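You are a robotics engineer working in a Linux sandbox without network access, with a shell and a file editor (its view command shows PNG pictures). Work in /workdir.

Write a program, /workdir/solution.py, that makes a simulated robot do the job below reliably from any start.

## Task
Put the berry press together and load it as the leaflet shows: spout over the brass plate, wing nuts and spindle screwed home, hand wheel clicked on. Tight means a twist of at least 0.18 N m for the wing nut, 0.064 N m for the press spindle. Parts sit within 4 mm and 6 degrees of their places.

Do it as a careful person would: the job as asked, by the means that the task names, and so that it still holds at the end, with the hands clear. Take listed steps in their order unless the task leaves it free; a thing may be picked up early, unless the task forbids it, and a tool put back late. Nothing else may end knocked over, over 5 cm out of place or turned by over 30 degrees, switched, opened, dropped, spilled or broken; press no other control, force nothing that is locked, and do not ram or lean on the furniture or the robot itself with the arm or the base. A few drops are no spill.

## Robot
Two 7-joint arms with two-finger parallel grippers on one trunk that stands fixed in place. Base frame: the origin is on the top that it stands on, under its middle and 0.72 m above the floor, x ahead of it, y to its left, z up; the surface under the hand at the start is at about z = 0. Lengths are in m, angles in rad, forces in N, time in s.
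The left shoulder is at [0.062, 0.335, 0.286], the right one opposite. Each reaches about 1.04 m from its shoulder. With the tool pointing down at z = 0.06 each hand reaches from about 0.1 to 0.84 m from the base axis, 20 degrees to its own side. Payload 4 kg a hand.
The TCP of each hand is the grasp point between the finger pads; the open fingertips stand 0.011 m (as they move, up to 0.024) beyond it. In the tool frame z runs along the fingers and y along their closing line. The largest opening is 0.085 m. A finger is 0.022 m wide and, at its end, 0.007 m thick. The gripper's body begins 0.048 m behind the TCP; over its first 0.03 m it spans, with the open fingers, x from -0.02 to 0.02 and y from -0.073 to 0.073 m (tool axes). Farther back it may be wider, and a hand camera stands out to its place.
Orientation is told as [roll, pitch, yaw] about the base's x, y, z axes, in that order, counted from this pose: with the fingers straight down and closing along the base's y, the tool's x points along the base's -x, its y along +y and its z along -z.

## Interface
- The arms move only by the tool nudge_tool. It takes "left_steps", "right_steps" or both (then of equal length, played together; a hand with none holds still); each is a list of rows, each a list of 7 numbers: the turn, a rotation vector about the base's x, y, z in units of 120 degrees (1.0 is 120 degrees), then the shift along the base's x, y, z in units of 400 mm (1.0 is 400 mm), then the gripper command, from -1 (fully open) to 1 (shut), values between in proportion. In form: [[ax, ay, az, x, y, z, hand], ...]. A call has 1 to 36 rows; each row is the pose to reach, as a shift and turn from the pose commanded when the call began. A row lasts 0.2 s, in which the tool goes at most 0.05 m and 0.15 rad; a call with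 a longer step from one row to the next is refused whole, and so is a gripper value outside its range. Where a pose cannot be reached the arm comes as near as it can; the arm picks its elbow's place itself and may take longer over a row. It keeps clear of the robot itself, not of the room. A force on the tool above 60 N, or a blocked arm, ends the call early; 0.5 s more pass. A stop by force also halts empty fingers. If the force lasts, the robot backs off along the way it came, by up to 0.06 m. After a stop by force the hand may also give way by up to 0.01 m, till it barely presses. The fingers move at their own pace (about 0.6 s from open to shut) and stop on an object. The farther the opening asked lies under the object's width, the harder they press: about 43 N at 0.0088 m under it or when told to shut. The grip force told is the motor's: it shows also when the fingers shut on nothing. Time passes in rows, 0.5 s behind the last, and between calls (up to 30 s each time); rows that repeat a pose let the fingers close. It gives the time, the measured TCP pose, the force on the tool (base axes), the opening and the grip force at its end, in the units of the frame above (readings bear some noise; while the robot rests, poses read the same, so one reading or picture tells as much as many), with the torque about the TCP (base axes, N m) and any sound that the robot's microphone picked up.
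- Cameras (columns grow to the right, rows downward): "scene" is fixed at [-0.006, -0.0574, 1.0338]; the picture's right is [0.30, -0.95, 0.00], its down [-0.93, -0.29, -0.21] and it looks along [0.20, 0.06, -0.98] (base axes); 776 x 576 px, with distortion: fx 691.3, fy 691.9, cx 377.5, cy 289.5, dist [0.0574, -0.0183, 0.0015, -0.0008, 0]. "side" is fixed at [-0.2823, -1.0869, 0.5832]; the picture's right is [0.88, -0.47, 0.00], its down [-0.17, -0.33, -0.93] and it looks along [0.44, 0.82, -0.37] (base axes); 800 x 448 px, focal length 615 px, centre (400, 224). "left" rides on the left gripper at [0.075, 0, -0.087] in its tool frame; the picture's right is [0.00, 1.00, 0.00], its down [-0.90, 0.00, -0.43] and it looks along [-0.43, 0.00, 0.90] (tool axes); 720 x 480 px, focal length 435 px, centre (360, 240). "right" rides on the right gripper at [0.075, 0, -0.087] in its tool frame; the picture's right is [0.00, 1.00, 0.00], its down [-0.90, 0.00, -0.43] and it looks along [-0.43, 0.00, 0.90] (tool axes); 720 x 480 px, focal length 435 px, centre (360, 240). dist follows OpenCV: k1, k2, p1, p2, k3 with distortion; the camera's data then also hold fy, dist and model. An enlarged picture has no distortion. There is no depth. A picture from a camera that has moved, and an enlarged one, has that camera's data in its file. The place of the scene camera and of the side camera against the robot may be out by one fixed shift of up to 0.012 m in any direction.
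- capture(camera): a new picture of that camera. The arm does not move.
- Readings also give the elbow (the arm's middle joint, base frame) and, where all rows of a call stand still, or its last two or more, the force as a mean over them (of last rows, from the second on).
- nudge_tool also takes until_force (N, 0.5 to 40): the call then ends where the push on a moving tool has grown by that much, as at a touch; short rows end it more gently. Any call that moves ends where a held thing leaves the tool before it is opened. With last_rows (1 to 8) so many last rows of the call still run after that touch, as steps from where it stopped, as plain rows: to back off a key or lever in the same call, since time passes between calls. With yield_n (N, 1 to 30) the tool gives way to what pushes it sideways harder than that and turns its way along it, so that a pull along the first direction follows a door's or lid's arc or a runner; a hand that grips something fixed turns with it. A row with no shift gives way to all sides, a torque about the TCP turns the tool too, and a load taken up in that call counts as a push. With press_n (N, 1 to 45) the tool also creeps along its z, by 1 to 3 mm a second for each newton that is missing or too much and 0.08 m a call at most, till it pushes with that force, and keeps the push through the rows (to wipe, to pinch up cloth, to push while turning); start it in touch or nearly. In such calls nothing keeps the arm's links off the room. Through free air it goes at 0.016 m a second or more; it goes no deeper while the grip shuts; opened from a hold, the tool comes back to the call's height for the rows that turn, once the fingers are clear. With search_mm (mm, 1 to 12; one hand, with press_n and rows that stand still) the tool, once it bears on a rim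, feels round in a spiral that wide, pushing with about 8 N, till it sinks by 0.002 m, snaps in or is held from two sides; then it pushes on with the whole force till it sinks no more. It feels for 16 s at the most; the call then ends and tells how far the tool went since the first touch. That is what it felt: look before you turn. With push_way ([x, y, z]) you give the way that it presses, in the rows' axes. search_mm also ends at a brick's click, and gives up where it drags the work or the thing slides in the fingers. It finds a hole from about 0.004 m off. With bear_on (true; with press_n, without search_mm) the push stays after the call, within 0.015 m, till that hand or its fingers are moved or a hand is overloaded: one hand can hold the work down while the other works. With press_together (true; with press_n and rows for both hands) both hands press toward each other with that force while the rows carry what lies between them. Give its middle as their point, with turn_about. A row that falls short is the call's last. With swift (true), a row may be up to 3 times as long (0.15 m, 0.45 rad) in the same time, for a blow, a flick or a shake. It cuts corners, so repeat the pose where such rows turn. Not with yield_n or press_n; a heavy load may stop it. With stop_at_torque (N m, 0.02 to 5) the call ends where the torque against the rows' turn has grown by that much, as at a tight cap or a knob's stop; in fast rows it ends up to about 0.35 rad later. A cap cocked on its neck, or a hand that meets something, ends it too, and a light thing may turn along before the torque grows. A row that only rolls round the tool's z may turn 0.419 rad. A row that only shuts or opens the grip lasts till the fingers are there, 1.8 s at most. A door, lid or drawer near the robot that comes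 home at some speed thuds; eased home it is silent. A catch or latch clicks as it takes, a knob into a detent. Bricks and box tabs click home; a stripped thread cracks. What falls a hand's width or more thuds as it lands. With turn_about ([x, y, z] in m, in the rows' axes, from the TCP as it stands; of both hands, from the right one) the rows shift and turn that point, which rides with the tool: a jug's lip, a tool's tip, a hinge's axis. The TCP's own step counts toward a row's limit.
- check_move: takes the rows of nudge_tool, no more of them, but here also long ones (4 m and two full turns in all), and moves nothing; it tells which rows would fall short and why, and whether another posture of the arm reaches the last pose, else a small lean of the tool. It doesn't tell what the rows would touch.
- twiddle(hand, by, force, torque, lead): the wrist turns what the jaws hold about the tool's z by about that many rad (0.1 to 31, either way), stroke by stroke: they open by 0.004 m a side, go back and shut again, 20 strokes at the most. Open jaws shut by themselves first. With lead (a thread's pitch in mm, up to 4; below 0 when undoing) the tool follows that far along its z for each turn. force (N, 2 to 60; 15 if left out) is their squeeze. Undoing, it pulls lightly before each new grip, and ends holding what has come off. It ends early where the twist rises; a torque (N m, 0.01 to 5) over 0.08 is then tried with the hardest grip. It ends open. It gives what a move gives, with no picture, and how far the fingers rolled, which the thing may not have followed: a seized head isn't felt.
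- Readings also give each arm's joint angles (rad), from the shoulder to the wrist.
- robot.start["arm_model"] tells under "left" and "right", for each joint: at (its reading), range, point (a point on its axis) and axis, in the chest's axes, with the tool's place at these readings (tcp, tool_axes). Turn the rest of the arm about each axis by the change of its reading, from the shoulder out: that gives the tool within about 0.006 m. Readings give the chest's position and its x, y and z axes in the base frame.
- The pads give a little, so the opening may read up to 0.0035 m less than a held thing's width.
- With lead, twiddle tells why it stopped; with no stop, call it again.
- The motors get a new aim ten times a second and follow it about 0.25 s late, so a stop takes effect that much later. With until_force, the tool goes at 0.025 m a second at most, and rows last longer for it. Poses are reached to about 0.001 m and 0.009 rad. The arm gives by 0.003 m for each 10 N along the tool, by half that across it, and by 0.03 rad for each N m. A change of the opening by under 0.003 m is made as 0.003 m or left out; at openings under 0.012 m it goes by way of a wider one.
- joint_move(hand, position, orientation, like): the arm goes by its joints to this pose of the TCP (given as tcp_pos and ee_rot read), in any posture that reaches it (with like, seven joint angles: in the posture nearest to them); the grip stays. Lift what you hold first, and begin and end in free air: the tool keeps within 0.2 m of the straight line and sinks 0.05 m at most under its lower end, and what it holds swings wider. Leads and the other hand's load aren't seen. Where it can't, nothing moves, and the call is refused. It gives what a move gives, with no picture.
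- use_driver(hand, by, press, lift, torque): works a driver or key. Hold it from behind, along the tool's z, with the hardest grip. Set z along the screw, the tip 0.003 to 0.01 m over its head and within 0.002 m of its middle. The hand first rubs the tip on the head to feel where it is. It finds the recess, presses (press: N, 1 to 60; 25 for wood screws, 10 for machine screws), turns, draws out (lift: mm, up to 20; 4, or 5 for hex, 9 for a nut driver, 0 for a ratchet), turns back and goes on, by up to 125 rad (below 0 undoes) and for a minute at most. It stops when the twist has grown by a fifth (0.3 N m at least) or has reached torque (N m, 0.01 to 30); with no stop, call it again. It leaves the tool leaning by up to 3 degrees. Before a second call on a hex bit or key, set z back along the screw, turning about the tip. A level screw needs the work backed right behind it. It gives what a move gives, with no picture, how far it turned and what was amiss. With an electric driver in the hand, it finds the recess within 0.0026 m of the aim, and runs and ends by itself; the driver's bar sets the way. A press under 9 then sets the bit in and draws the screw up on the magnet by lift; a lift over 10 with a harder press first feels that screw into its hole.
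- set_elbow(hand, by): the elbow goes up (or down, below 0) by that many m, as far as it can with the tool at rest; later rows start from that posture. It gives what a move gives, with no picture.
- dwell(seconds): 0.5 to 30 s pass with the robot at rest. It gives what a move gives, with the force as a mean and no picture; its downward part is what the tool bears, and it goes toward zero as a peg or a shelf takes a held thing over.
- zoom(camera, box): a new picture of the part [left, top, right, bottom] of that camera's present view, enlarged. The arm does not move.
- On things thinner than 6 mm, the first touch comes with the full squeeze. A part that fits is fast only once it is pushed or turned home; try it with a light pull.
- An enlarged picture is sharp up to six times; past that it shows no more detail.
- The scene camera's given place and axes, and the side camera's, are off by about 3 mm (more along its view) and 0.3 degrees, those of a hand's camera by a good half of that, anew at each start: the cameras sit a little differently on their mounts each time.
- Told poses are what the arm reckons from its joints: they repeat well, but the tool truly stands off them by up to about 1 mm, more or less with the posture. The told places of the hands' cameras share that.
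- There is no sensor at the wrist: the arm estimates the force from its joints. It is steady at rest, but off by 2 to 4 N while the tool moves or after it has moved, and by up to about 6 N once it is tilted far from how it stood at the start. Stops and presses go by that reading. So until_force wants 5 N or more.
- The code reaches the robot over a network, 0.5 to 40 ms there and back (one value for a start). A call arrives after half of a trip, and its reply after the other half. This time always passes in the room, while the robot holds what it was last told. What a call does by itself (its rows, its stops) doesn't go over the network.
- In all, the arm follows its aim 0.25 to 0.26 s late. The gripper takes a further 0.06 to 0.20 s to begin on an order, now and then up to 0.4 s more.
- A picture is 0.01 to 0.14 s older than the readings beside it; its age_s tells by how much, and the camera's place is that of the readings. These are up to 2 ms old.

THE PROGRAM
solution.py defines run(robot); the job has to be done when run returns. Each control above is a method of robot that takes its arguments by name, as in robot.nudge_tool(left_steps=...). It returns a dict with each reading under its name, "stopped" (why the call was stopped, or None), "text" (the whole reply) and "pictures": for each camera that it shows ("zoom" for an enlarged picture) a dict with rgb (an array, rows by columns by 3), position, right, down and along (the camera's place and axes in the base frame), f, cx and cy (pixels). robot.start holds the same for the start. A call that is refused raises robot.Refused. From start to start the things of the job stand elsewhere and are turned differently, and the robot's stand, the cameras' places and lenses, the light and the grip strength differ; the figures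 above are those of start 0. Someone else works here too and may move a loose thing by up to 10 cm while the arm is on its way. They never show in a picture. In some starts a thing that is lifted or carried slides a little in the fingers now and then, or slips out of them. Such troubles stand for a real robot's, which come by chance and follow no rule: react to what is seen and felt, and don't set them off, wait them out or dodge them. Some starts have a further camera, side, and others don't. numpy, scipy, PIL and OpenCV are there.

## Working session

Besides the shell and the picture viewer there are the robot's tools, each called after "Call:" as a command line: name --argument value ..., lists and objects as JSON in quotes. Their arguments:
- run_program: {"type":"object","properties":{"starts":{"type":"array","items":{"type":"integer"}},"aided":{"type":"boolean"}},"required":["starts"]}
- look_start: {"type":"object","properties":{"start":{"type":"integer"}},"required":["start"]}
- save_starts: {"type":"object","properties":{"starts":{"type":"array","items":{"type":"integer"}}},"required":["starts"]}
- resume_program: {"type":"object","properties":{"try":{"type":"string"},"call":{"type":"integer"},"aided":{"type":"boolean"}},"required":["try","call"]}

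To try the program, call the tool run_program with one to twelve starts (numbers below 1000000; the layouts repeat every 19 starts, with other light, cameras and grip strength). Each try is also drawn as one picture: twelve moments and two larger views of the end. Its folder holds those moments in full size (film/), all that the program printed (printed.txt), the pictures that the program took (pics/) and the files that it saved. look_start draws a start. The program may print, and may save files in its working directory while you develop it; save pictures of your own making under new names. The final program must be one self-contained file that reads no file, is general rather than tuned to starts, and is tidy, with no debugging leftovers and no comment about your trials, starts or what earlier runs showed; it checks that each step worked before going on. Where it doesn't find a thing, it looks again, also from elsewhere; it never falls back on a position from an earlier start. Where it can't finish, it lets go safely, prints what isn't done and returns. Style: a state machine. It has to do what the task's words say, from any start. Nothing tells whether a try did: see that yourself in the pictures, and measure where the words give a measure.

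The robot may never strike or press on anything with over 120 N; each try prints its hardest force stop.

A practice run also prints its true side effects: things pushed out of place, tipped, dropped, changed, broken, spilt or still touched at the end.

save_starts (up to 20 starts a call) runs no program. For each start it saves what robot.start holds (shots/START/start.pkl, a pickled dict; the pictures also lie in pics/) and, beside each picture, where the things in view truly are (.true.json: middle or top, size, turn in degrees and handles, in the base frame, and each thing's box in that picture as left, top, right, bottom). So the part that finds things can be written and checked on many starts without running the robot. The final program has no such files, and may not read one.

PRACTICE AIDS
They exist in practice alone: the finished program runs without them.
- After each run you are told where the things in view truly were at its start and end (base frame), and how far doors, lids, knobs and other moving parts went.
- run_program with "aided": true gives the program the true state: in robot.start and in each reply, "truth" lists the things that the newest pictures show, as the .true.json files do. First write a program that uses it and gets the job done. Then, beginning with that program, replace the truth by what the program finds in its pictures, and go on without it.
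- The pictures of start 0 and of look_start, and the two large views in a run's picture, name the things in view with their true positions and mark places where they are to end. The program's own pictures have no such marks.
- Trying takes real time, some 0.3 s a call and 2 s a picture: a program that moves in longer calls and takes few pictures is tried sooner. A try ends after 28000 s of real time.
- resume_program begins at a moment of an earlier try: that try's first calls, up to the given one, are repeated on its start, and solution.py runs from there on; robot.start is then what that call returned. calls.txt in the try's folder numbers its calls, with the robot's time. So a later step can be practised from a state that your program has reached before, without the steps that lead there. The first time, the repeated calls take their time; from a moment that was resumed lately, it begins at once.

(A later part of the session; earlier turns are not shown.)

Call:
run_program --starts '[123,124,125,126,127,128,129,130,131,132,133,134]'

```text
start 123: the program ran to its end; ended at 1153 s after 791 calls; force stops 0; side effects: none; picture: runs/047_start123/film.png
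truly, at the start (base frame, m): press foot middle [0.235, -0.04, 0.07], turned -23.0 degrees; juice pan middle [0.314, 0.316, 0.022], turned 88.0 degrees; strainer plate middle [0.255, 0.17, 0.017], turned -117.0 degrees; slatted cage middle [0.169, 0.315, 0.035], turned -136.0 degrees; berry pouch middle [0.2, -0.2, 0.024], turned -122.0 degrees; press plate middle [0.262, -0.303, 0.022], turned -90.0 degrees; thrust block middle [0.208, -0.401, 0.018], turned 54.0 degrees; press yoke middle [0.342, -0.295, 0.019], turned -90.0 degrees; wing nut middle [0.507, -0.305, 0.013], turned -12.0 degrees; wing nut middle [0.475, -0.216, 0.02], turned -166.0 degrees; press spindle middle [0.457, -0.422, 0.015], turned -54.0 degrees; hand wheel middle [0.456, 0.168, 0.019], turned 11.0 degrees; berry press leaflet middle [0.629, 0.0, 0.133], turned -90.0 degrees; right berry press parts board middle [0.357, -0.295, 0.019], turned -90.0 degrees; left berry press parts board middle [0.349, 0.276, 0.005], turned -86.0 degrees
truly, at the end (base frame, m): press foot middle [0.235, -0.04, 0.07], turned -23.0 degrees; juice pan middle [0.233, -0.045, 0.026], turned -23.0 degrees; strainer plate middle [0.238, -0.035, 0.025], turned -152.0 degrees; slatted cage middle [0.238, -0.033, 0.052], turned -111.0 degrees; berry pouch middle [0.238, -0.034, 0.05], turned 164.0 degrees; press plate middle [0.239, -0.033, 0.08], turned -38.0 degrees; thrust block middle [0.239, -0.033, 0.089], turned -4.0 degrees; press yoke middle [0.238, -0.033, 0.121], turned 157.0 degrees; wing nut middle [0.175, -0.007, 0.133], turned -101.0 degrees; wing nut middle [0.302, -0.06, 0.133], turned -122.0 degrees; press spindle middle [0.238, -0.033, 0.137], turned 36.0 degrees; hand wheel middle [0.238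, -0.033, 0.169], turned -44.0 degrees; right berry press parts board middle [0.357, -0.295, 0.019], turned -90.0 degrees; left berry press parts board middle [0.349, 0.276, 0.005], turned -86.0 degrees
Setback: the press plate is no longer where it was seen.
Setback: the wing nut cannot be passed on and has to be put down.
The press is together and loaded.

start 124: the program ran to its end; ended at 1055 s after 714 calls; force stops 0; side effects: none; picture: runs/047_start124/film.png
truly, at the start (base frame, m): press foot middle [0.318, -0.02, 0.07], turned 144.0 degrees; juice pan middle [0.378, 0.22, 0.022], turned -25.0 degrees; strainer plate middle [0.209, 0.206, 0.017], turned -92.0 degrees; slatted cage middle [0.204, 0.368, 0.036], turned -101.0 degrees; berry pouch middle [0.252, -0.192, 0.028], turned 78.0 degrees; press plate middle [0.173, -0.375, 0.012], turned -27.0 degrees; thrust block middle [0.189, -0.301, 0.011], turned 66.0 degrees; press yoke middle [0.327, -0.35, 0.019], turned 100.0 degrees; wing nut middle [0.351, -0.152, 0.007], turned -169.0 degrees; wing nut middle [0.509, -0.278, 0.012], turned -44.0 degrees; press spindle middle [0.428, -0.42, 0.015], turned -135.0 degrees; hand wheel middle [0.319, 0.365, 0.016], turned -173.0 degrees; berry press leaflet middle [0.622, -0.03, 0.133], turned -90.0 degrees; right berry press parts board middle [0.357, -0.295, 0.019], turned -90.0 degrees; left berry press parts board middle [0.348, 0.235, 0.005], turned -94.0 degrees
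truly, at the end (base frame, m): press foot middle [0.318, -0.02, 0.07], turned 144.0 degrees; juice pan middle [0.322, -0.015, 0.026], turned 145.0 degrees; strainer plate middle [0.315, -0.025, 0.025], turned -138.0 degrees; slatted cage middle [0.315, -0.027, 0.052], turned -129.0 degrees; berry pouch middle [0.313, -0.026, 0.05], turned 99.0 degrees; press plate middle [0.315, -0.027, 0.08], turned -109.0 degrees; thrust block middle [0.315, -0.027, 0.089], turned 8.0 degrees; press yoke middle [0.314, -0.027, 0.121], turned 144.0 degrees; wing nut middle [0.258, 0.014, 0.133], turned -143.0 degrees; wing nut middle [0.37, -0.066, 0.133], turned -133.0 degrees; press spindle middle [0.314, -0.027, 0.137], turned 122.0 degrees; hand wheel middle [0.314, -0.027, 0.169], turned 60.0 degrees; right berry press parts board middle [0.357, -0.295, 0.019], turned -90.0 degrees
Setback: the wing nut cannot be passed on and has to be put down.
The press is together and loaded.

start 125: the program ran to its end; ended at 1187 s after 824 calls; force stops 0; side effects: none; picture: runs/047_start125/film.png
truly, at the start (base frame, m): press foot middle [0.404, -0.02, 0.07], turned 19.0 degrees; juice pan middle [0.407, 0.171, 0.022], turned -145.0 degrees; strainer plate middle [0.246, 0.147, 0.017], turned -6.0 degrees; slatted cage middle [0.247, 0.359, 0.037], turned 32.0 degrees; berry pouch middle [0.217, -0.231, 0.028], turned 1.0 degrees; press plate middle [0.25, -0.314, 0.022], turned -98.0 degrees; thrust block middle [0.175, -0.385, 0.011], turned -36.0 degrees; press yoke middle [0.377, -0.422, 0.019], turned -68.0 degrees; wing nut middle [0.426, -0.198, 0.012], turned 114.0 degrees; wing nut middle [0.48, -0.358, 0.02], turned -41.0 degrees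; press spindle middle [0.42, -0.315, 0.022], turned -73.0 degrees; hand wheel middle [0.389, 0.334, 0.019], turned -119.0 degrees; berry press leaflet middle [0.622, -0.03, 0.133], turned -90.0 degrees; right berry press parts board middle [0.345, -0.32, 0.019], turned -98.0 degrees; left berry press parts board middle [0.34, 0.219, 0.005], turned -90.0 degrees
truly, at the end (base frame, m): press foot middle [0.404, -0.02, 0.07], turned 18.0 degrees; juice pan middle [0.405, -0.025, 0.026], turned 19.0 degrees; strainer plate middle [0.401, -0.014, 0.025], turned -26.0 degrees; slatted cage middle [0.401, -0.013, 0.052], turned 8.0 degrees; berry pouch middle [0.402, -0.012, 0.05], turned 47.0 degrees; press plate middle [0.401, -0.013, 0.08], turned -54.0 degrees; thrust block middle [0.402, -0.013, 0.089], turned -13.0 degrees; press yoke middle [0.402, -0.013, 0.121], turned -162.0 degrees; wing nut middle [0.336, -0.035, 0.133], turned -125.0 degrees; wing nut middle [0.467, 0.009, 0.133], turned 58.0 degrees; press spindle middle [0.402, -0.013, 0.137], turned 142.0 degrees; hand wheel middle [0.402, -0.013, 0.169], turned -168.0 degrees; right berry press parts board middle [0.345, -0.32, 0.019], turned -98.0 degrees
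Setback: the press spindle is not to be seen where it was expected.
Setback: the right arm did not arrive (stopped in row 6 (right hand): the held thing left the tool; the commanded pose is now the measured one).
The press is together and loaded.

start 126: the program ran to its end; ended at 979 s after 676 calls; force stops 0; side effects: none; picture: runs/047_start126/film.png
truly, at the start (base frame, m): press foot middle [0.28, -0.023, 0.07], turned 79.0 degrees; juice pan middle [0.431, 0.179, 0.022], turned -147.0 degrees; strainer plate middle [0.258, 0.162, 0.017], turned 28.0 degrees; slatted cage middle [0.213, 0.318, 0.037], turned 100.0 degrees; berry pouch middle [0.176, -0.224, 0.018], turned 169.0 degrees; press plate middle [0.167, -0.414, 0.012], turned 9.0 degrees; thrust block middle [0.187, -0.306, 0.011], turned -77.0 degrees; press yoke middle [0.342, -0.295, 0.019], turned -90.0 degrees; wing nut middle [0.391, -0.209, 0.02], turned -45.0 degrees; wing nut middle [0.456, -0.243, 0.02], turned -142.0 degrees; press spindle middle [0.352, -0.169, 0.015], turned 47.0 degrees; hand wheel middle [0.5, 0.325, 0.019], turned 148.0 degrees; berry press leaflet middle [0.621, -0.02, 0.133], turned -90.0 degrees; left berry press parts board middle [0.365, 0.229, 0.005], turned -92.0 degrees; right berry press parts board middle [0.357, -0.295, 0.019], turned -90.0 degrees
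truly, at the end (base frame, m): press foot middle [0.28, -0.023, 0.07], turned 79.0 degrees; juice pan middle [0.285, -0.024, 0.026], turned 83.0 degrees; strainer plate middle [0.273, -0.022, 0.025], turned 8.0 degrees; slatted cage middle [0.273, -0.022, 0.052], turned -177.0 degrees; berry pouch middle [0.272, -0.021, 0.05], turned -177.0 degrees; press plate middle [0.274, -0.022, 0.08], turned 129.0 degrees; thrust block middle [0.274, -0.022, 0.089], turned -143.0 degrees; press yoke middle [0.273, -0.021, 0.121], turned -101.0 degrees; wing nut middle [0.286, 0.046, 0.133], turned 155.0 degrees; wing nut middle [0.26, -0.09, 0.133], turned -29.0 degrees; press spindle middle [0.273, -0.021, 0.137], turned 125.0 degrees; hand wheel middle [0.273, -0.021, 0.169], turned 74.0 degrees; right berry press parts board middle [0.357, -0.295, 0.019], turned -90.0 degrees; left berry press parts board middle [0.365, 0.229, 0.005], turned -92.0 degrees
The press is together and loaded.

start 127: the program ran to its end; ended at 1129 s after 774 calls; force stops 0; side effects: none; picture: runs/047_start127/film.png
truly, at the start (base frame, m): press foot middle [0.402, -0.087, 0.07], turned 94.0 degrees; juice pan middle [0.422, 0.139, 0.022], turned -147.0 degrees; strainer plate middle [0.187, 0.208, 0.013], turned -1.0 degrees; slatted cage middle [0.239, 0.338, 0.036], turned 25.0 degrees; berry pouch middle [0.167, -0.301, 0.018], turned 3.0 degrees; press plate middle [0.252, -0.386, 0.022], turned 64.0 degrees; thrust block middle [0.236, -0.48, 0.016], turned -47.0 degrees; press yoke middle [0.374, -0.374, 0.019], turned -69.0 degrees; wing nut middle [0.524, -0.41, 0.007], turned -86.0 degrees; wing nut middle [0.484, -0.242, 0.02], turned -154.0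 degrees; press spindle middle [0.52, -0.34, 0.016], turned 45.0 degrees; hand wheel middle [0.396, 0.317, 0.016], turned -167.0 degrees; berry press leaflet middle [0.622, -0.08, 0.133], turned -90.0 degrees; right berry press parts board middle [0.357, -0.345, 0.019], turned -90.0 degrees; left berry press parts board middle [0.356, 0.189, 0.005], turned -92.0 degrees
truly, at the end (base frame, m): press foot middle [0.402, -0.087, 0.07], turned 94.0 degrees; juice pan middle [0.409, -0.086, 0.026], turned 94.0 degrees; strainer plate middle [0.397, -0.088, 0.025], turned 22.0 degrees; slatted cage middle [0.398, -0.088, 0.052], turned -45.0 degrees; berry pouch middle [0.395, -0.087, 0.05], turned -120.0 degrees; press plate middle [0.397, -0.087, 0.08], turned 123.0 degrees; thrust block middle [0.397, -0.087, 0.089], turned 69.0 degrees; press yoke middle [0.396, -0.087, 0.121], turned 94.0 degrees; wing nut middle [0.4, -0.156, 0.133], turned 55.0 degrees; wing nut middle [0.39, -0.018, 0.133], turned 55.0 degrees; press spindle middle [0.396, -0.087, 0.137], turned 122.0 degrees; hand wheel middle [0.396, -0.087, 0.169], turned 18.0 degrees; right berry press parts board middle [0.357, -0.345, 0.019], turned -90.0 degrees
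Setback: the press plate is no longer where it was seen.
The press is together and loaded.

start 128: the program ran to its end; ended at 1217 s after 860 calls; force stops 0; side effects: none; picture: runs/047_start128/film.png
truly, at the start (base frame, m): press foot middle [0.308, -0.041, 0.07], turned 160.0 degrees; juice pan middle [0.413, 0.173, 0.022], turned -148.0 degrees; strainer plate middle [0.202, 0.167, 0.017], turned 163.0 degrees; slatted cage middle [0.196, 0.356, 0.035], turned -128.0 degrees; berry pouch middle [0.181, -0.192, 0.018], turned 83.0 degrees; press plate middle [0.172, -0.4, 0.012], turned 38.0 degrees; thrust block middle [0.276, -0.36, 0.021], turned -80.0 degrees; press yoke middle [0.397, -0.424, 0.017], turned 12.0 degrees; wing nut middle [0.38, -0.335, 0.02], turned 135.0 degrees; wing nut middle [0.488, -0.353, 0.02], turned -101.0 degrees; press spindle middle [0.368, -0.147, 0.011], turned 123.0 degrees; hand wheel middle [0.404, 0.355, 0.015], turned -2.0 degrees; berry press leaflet middle [0.626, -0.035, 0.133], turned -91.0 degrees; left berry press parts board middle [0.348, 0.225, 0.005], turned -93.0 degrees; right berry press parts board middle [0.357, -0.295, 0.019], turned -90.0 degrees
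truly, at the end (base frame, m): press foot middle [0.308, -0.041, 0.07], turned 160.0 degrees; juice pan middle [0.31, -0.035, 0.026], turned 161.0 degrees; strainer plate middle [0.305, -0.047, 0.025], turned 126.0 degrees; slatted cage middle [0.305, -0.047, 0.052], turned -88.0 degrees; berry pouch middle [0.304, -0.048, 0.05], turned 105.0 degrees; press plate middle [0.306, -0.046, 0.08], turned 137.0 degrees; thrust block middle [0.306, -0.047, 0.089], turned -70.0 degrees; press yoke middle [0.306, -0.047, 0.121], turned -20.0 degrees; wing nut middle [0.241, -0.024, 0.133], turned -12.0 degrees; wing nut middle [0.37, -0.071, 0.133], turned 46.0 degrees; press spindle middle [0.306, -0.047, 0.137], turned -173.0 degrees; hand wheel middle [0.306, -0.047, 0.169], turned -79.0 degrees; right berry press parts board middle [0.357, -0.295, 0.019], turned -90.0 degrees
Setback: the slatted cage is not to be seen where it was expected.
Setback: nudge_tool was refused: row 1 steps farther than a row can; nothing moved.
Setback: the fingers did not close on the hand wheel.
Setback: the hand wheel is not to be seen where it was expected.
The press is together and loaded.

start 129: the program ran to its end; ended at 1094 s after 766 calls; force stops 0; side effects: none; picture: runs/047_start129/film.png
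truly, at the start (base frame, m): press foot middle [0.373, -0.041, 0.07], turned -80.0 degrees; juice pan middle [0.431, 0.192, 0.022], turned -144.0 degrees; strainer plate middle [0.209, 0.194, 0.015], turned 24.0 degrees; slatted cage middle [0.253, 0.349, 0.04], turned -132.0 degrees; berry pouch middle [0.172, -0.284, 0.018], turned -171.0 degrees; press plate middle [0.269, -0.309, 0.022], turned -89.0 degrees; thrust block middle [0.235, -0.457, 0.011], turned 169.0 degrees; press yoke middle [0.349, -0.299, 0.019], turned -89.0 degrees; wing nut middle [0.469, -0.27, 0.02], turned 66.0 degrees; wing nut middle [0.388, -0.179, 0.02], turned -3.0 degrees; press spindle middle [0.51, -0.34, 0.015], turned 44.0 degrees; hand wheel middle [0.368, 0.326, 0.019], turned 142.0 degrees; berry press leaflet middle [0.622, -0.03, 0.133], turned -90.0 degrees; left berry press parts board middle [0.363, 0.239, 0.005], turned -89.0 degrees; right berry press parts board middle [0.364, -0.299, 0.019], turned -89.0 degrees
truly, at the end (base frame, m): press foot middle [0.373, -0.041, 0.07], turned -80.0 degrees; juice pan middle [0.367, -0.042, 0.026], turned -80.0 degrees; strainer plate middle [0.379, -0.039, 0.025], turned -19.0 degrees; slatted cage middle [0.38, -0.04, 0.052], turned 178.0 degrees; berry pouch middle [0.379, -0.04, 0.05], turned 112.0 degrees; press plate middle [0.381, -0.039, 0.08], turned -19.0 degrees; thrust block middle [0.381, -0.038, 0.089], turned -75.0 degrees; press yoke middle [0.38, -0.039, 0.121], turned -80.0 degrees; wing nut middle [0.391, -0.108, 0.133], turned -134.0 degrees; wing nut middle [0.368, 0.028, 0.133], turned -121.0 degrees; press spindle middle [0.38, -0.039, 0.137], turned -38.0 degrees; hand wheel middle [0.38,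 -0.039, 0.169], turned 97.0 degrees; right berry press parts board middle [0.364, -0.299, 0.019], turned -89.0 degrees; left berry press parts board middle [0.363, 0.239, 0.005], turned -89.0 degrees
Setback: the right arm did not arrive (stopped in row 7 (right hand): the held thing left the tool; the commanded pose is now the measured one).
The press is together and loaded.

start 130: the program ran to its end; ended at 958 s after 687 calls; force stops 0; side effects: none; picture: runs/047_start130/film.png
truly, at the start (base frame, m): press foot middle [0.351, -0.021, 0.07], turned -100.0 degrees; juice pan middle [0.419, 0.188, 0.022], turned -149.0 degrees; strainer plate middle [0.241, 0.171, 0.017], turned 71.0 degrees; slatted cage middle [0.231, 0.374, 0.036], turned -118.0 degrees; berry pouch middle [0.163, -0.208, 0.018], turned 63.0 degrees; press plate middle [0.262, -0.303, 0.022], turned -90.0 degrees; thrust block middle [0.231, -0.374, 0.021], turned 147.0 degrees; press yoke middle [0.356, -0.326, 0.019], turned -98.0 degrees; wing nut middle [0.365, -0.151, 0.008], turned 9.0 degrees; wing nut middle [0.484, -0.248, 0.02], turned 64.0 degrees; press spindle middle [0.463, -0.361, 0.022], turned 111.0 degrees; hand wheel middle [0.494, 0.317, 0.019], turned -96.0 degrees; berry press leaflet middle [0.621, -0.056, 0.133], turned -89.0 degrees; right berry press parts board middle [0.357, -0.295, 0.019], turned -90.0 degrees; left berry press parts board middle [0.355, 0.241, 0.005], turned -94.0 degrees
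truly, at the end (base frame, m): press foot middle [0.351, -0.021, 0.07], turned -100.0 degrees; juice pan middle [0.345, -0.021, 0.026], turned -101.0 degrees; strainer plate middle [0.357, -0.023, 0.025], turned 52.0 degrees; slatted cage middle [0.358, -0.023, 0.052], turned 145.0 degrees; berry pouch middle [0.358, -0.022, 0.05], turned 76.0 degrees; press plate middle [0.358, -0.022, 0.08], turned -47.0 degrees; thrust block middle [0.358, -0.022, 0.089], turned -143.0 degrees; press yoke middle [0.358, -0.023, 0.121], turned -100.0 degrees; wing nut middle [0.346, -0.091, 0.133], turned 35.0 degrees; wing nut middle [0.37, 0.045, 0.133], turned 146.0 degrees; press spindle middle [0.358, -0.023, 0.137], turned 70.0 degrees; hand wheel middle [0.358, -0.023, 0.169], turned 167.0 degrees; right berry press parts board middle [0.357, -0.295, 0.019], turned -90.0 degrees; left berry press parts board middle [0.355, 0.241, 0.005], turned -94.0 degrees
The press is together and loaded.

start 131: the program ran to its end; ended at 1333 s after 893 calls; force stops 0; side effects: none; picture: runs/047_start131/film.png
truly, at the start (base frame, m): press foot middle [0.343, -0.052, 0.07], turned 79.0 degrees; juice pan middle [0.408, 0.144, 0.022], turned 58.0 degrees; strainer plate middle [0.2, 0.186, 0.014], turned -155.0 degrees; slatted cage middle [0.221, 0.366, 0.036], turned 4.0 degrees; berry pouch middle [0.17, -0.275, 0.018], turned -2.0 degrees; press plate middle [0.272, -0.297, 0.022], turned -89.0 degrees; thrust block middle [0.27, -0.402, 0.021], turned 139.0 degrees; press yoke middle [0.352, -0.288, 0.019], turned -89.0 degrees; wing nut middle [0.472, -0.195, 0.02], turned 86.0 degrees; wing nut middle [0.389, -0.404, 0.02], turned -130.0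 degrees; press spindle middle [0.414, -0.348, 0.021], turned 76.0 degrees; hand wheel middle [0.46, 0.281, 0.019], turned -138.0 degrees; berry press leaflet middle [0.622, -0.03, 0.133], turned -90.0 degrees; left berry press parts board middle [0.358, 0.225, 0.005], turned -92.0 degrees; right berry press parts board middle [0.367, -0.288, 0.019], turned -89.0 degrees
truly, at the end (base frame, m): press foot middle [0.343, -0.052, 0.07], turned 79.0 degrees; juice pan middle [0.348, -0.054, 0.026], turned 79.0 degrees; strainer plate middle [0.334, -0.051, 0.025], turned -178.0 degrees; slatted cage middle [0.335, -0.051, 0.052], turned -90.0 degrees; berry pouch middle [0.335, -0.051, 0.05], turned -123.0 degrees; press plate middle [0.336, -0.05, 0.08], turned -56.0 degrees; thrust block middle [0.337, -0.05, 0.089], turned -149.0 degrees; press yoke middle [0.336, -0.051, 0.121], turned -100.0 degrees; wing nut middle [0.323, -0.118, 0.133], turned 124.0 degrees; wing nut middle [0.349, 0.017, 0.133], turned -35.0 degrees; press spindle middle [0.336, -0.051, 0.137], turned 142.0 degrees; hand wheel middle [0.336, -0.051, 0.169], turned 173.0 degrees; right berry press parts board middle [0.367, -0.288, 0.019], turned -89.0 degrees
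Setback: the fingers met something on the way to the press spindle.
Setback: the right arm did not arrive (stopped in row 12 (right hand): the held thing left the tool; the commanded pose is now the measured one).
Setback: the press spindle had to be pushed into the open.
Setback: the fingers met something on the way to the press spindle.
The press is together and loaded.

start 132: the program ran to its end; ended at 1004 s after 703 calls; force stops 0; side effects: none; picture: runs/047_start132/film.png
truly, at the start (base frame, m): press foot middle [0.247, 0.06, 0.07], turned -113.0 degrees; juice pan middle [0.431, 0.281, 0.022], turned -144.0 degrees; strainer plate middle [0.212, 0.246, 0.015], turned -24.0 degrees; slatted cage middle [0.208, 0.416, 0.037], turned 159.0 degrees; berry pouch middle [0.198, -0.123, 0.023], turned 46.0 degrees; press plate middle [0.262, -0.203, 0.022], turned -90.0 degrees; thrust block middle [0.22, -0.279, 0.021], turned -20.0 degrees; press yoke middle [0.351, -0.322, 0.018], turned 84.0 degrees; wing nut middle [0.434, -0.337, 0.007], turned 16.0 degrees; wing nut middle [0.462, -0.225, 0.02], turned 159.0 degrees; press spindle middle [0.346, -0.151, 0.021], turned 36.0 degrees; hand wheel middle [0.344, 0.438, 0.019], turned 121.0 degrees; berry press leaflet middle [0.622, 0.07, 0.133], turned -90.0 degrees; right berry press parts board middle [0.357, -0.195, 0.019], turned -90.0 degrees; left berry press parts board middle [0.362, 0.327, 0.005], turned -89.0 degrees
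truly, at the end (base frame, m): press foot middle [0.247, 0.06, 0.07], turned -113.0 degrees; juice pan middle [0.242, 0.064, 0.026], turned -113.0 degrees; strainer plate middle [0.254, 0.058, 0.025], turned 32.0 degrees; slatted cage middle [0.255, 0.059, 0.052], turned 33.0 degrees; berry pouch middle [0.253, 0.057, 0.05], turned 58.0 degrees; press plate middle [0.256, 0.058, 0.08], turned -63.0 degrees; thrust block middle [0.256, 0.058, 0.089], turned -17.0 degrees; press yoke middle [0.254, 0.057, 0.121], turned 67.0 degrees; wing nut middle [0.28, 0.121, 0.133], turned -125.0 degrees; wing nut middle [0.227, -0.006, 0.133], turned -108.0 degrees; press spindle middle [0.254, 0.057, 0.137], turned 27.0 degrees; hand wheel middle [0.254, 0.057, 0.169], turned 43.0 degrees; left berry press parts board middle [0.362, 0.327, 0.005], turned -89.0 degrees
The press is together and loaded.

start 133: the program ran to its end; ended at 1379 s after 945 calls; force stops 0; side effects: none; picture: runs/047_start133/film.png
truly, at the start (base frame, m): press foot middle [0.298, -0.034, 0.07], turned -92.0 degrees; juice pan middle [0.364, 0.184, 0.022], turned 174.0 degrees; strainer plate middle [0.209, 0.131, 0.015], turned -17.0 degrees; slatted cage middle [0.215, 0.292, 0.04], turned 26.0 degrees; berry pouch middle [0.214, -0.212, 0.025], turned 1.0 degrees; press plate middle [0.168, -0.3, 0.012], turned -87.0 degrees; thrust block middle [0.244, -0.31, 0.021], turned 135.0 degrees; press yoke middle [0.392, -0.249, 0.019], turned 172.0 degrees; wing nut middle [0.313, -0.422, 0.02], turned 4.0 degrees; wing nut middle [0.392, -0.19, 0.01], turned -52.0 degrees; press spindle middle [0.476, -0.336, 0.017], turned -22.0 degrees; hand wheel middle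 [0.486, 0.251, 0.019], turned 1.0 degrees; berry press leaflet middle [0.623, -0.021, 0.133], turned -90.0 degrees; left berry press parts board middle [0.355, 0.239, 0.005], turned -88.0 degrees; right berry press parts board middle [0.344, -0.315, 0.019], turned -103.0 degrees
truly, at the end (base frame, m): press foot middle [0.298, -0.033, 0.07], turned -91.0 degrees; juice pan middle [0.292, -0.034, 0.026], turned -92.0 degrees; strainer plate middle [0.305, -0.034, 0.025], turned -42.0 degrees; slatted cage middle [0.305, -0.034, 0.052], turned 55.0 degrees; berry pouch middle [0.304, -0.034, 0.05], turned -25.0 degrees; press plate middle [0.305, -0.034, 0.08], turned -155.0 degrees; thrust block middle [0.305, -0.033, 0.089], turned -173.0 degrees; press yoke middle [0.305, -0.033, 0.121], turned -91.0 degrees; wing nut middle [0.303, -0.103, 0.133], turned -136.0 degrees; wing nut middle [0.307, 0.035, 0.133], turned 65.0 degrees; press spindle middle [0.305, -0.033, 0.137], turned 46.0 degrees; hand wheel middle [0.305, -0.033, 0.169], turned -62.0 degrees; right berry press parts board middle [0.344, -0.315, 0.019], turned -103.0 degrees; left berry press parts board middle [0.355, 0.239, 0.005], turned -88.0 degrees
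Setback: the press plate is no longer where it was seen.
Setback: the right arm did not arrive (stopped in row 3 (right hand): the held thing left the tool; the commanded pose is now the measured one).
Setback: the right arm did not arrive (stopped in row 18 (right hand): the held thing left the tool; the commanded pose is now the measured one).
Setback: the left arm did not arrive (stopped in row 10 (left hand): the held thing left the tool; the commanded pose is now the measured one).
The press is together and loaded.

start 134: the program ran to its end; ended at 953 s after 675 calls; force stops 0; side effects: none; picture: runs/047_start134/film.png
truly, at the start (base frame, m): press foot middle [0.214, 0.059, 0.07], turned -179.0 degrees; juice pan middle [0.38, 0.223, 0.022], turned -101.0 degrees; strainer plate middle [0.217, 0.226, 0.017], turned -175.0 degrees; slatted cage middle [0.164, 0.431, 0.036], turned -78.0 degrees; berry pouch middle [0.207, -0.084, 0.028], turned -23.0 degrees; press plate middle [0.195, -0.355, 0.012], turned 17.0 degrees; thrust block middle [0.13, -0.214, 0.011], turned 42.0 degrees; press yoke middle [0.435, -0.269, 0.019], turned 106.0 degrees; wing nut middle [0.276, -0.198, 0.02], turned 97.0 degrees; wing nut middle [0.263, -0.301, 0.02], turned -26.0 degrees; press spindle middle [0.332, -0.301, 0.019], turned -31.0 degrees; hand wheel middle [0.4, 0.403, 0.019], turned -90.0 degrees; berry press leaflet middle [0.572, 0.07, 0.133], turned -90.0 degrees; left berry press parts board middle [0.31, 0.323, 0.005], turned -90.0 degrees; right berry press parts board middle [0.297, -0.19, 0.019], turned -90.0 degrees
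truly, at the end (base frame, m): press foot middle [0.214, 0.06, 0.07], turned -180.0 degrees; juice pan middle [0.214, 0.066, 0.026], turned -180.0 degrees; strainer plate middle [0.213, 0.053, 0.025], turned 167.0 degrees; slatted cage middle [0.214, 0.052, 0.052], turned -101.0 degrees; berry pouch middle [0.214, 0.054, 0.05], turned -37.0 degrees; press plate middle [0.215, 0.052, 0.08], turned -67.0 degrees; thrust block middle [0.215, 0.052, 0.089], turned -11.0 degrees; press yoke middle [0.213, 0.052, 0.121], turned -180.0 degrees; wing nut middle [0.283, 0.053, 0.133], turned -128.0 degrees; wing nut middle [0.145, 0.053, 0.133], turned 108.0 degrees; press spindle middle [0.213, 0.052, 0.137], turned 43.0 degrees; hand wheel middle [0.213, 0.052, 0.169], turned -166.0 degrees; left berry press parts board middle [0.31, 0.323, 0.005], turned -90.0 degrees
The press is together and loaded.
```

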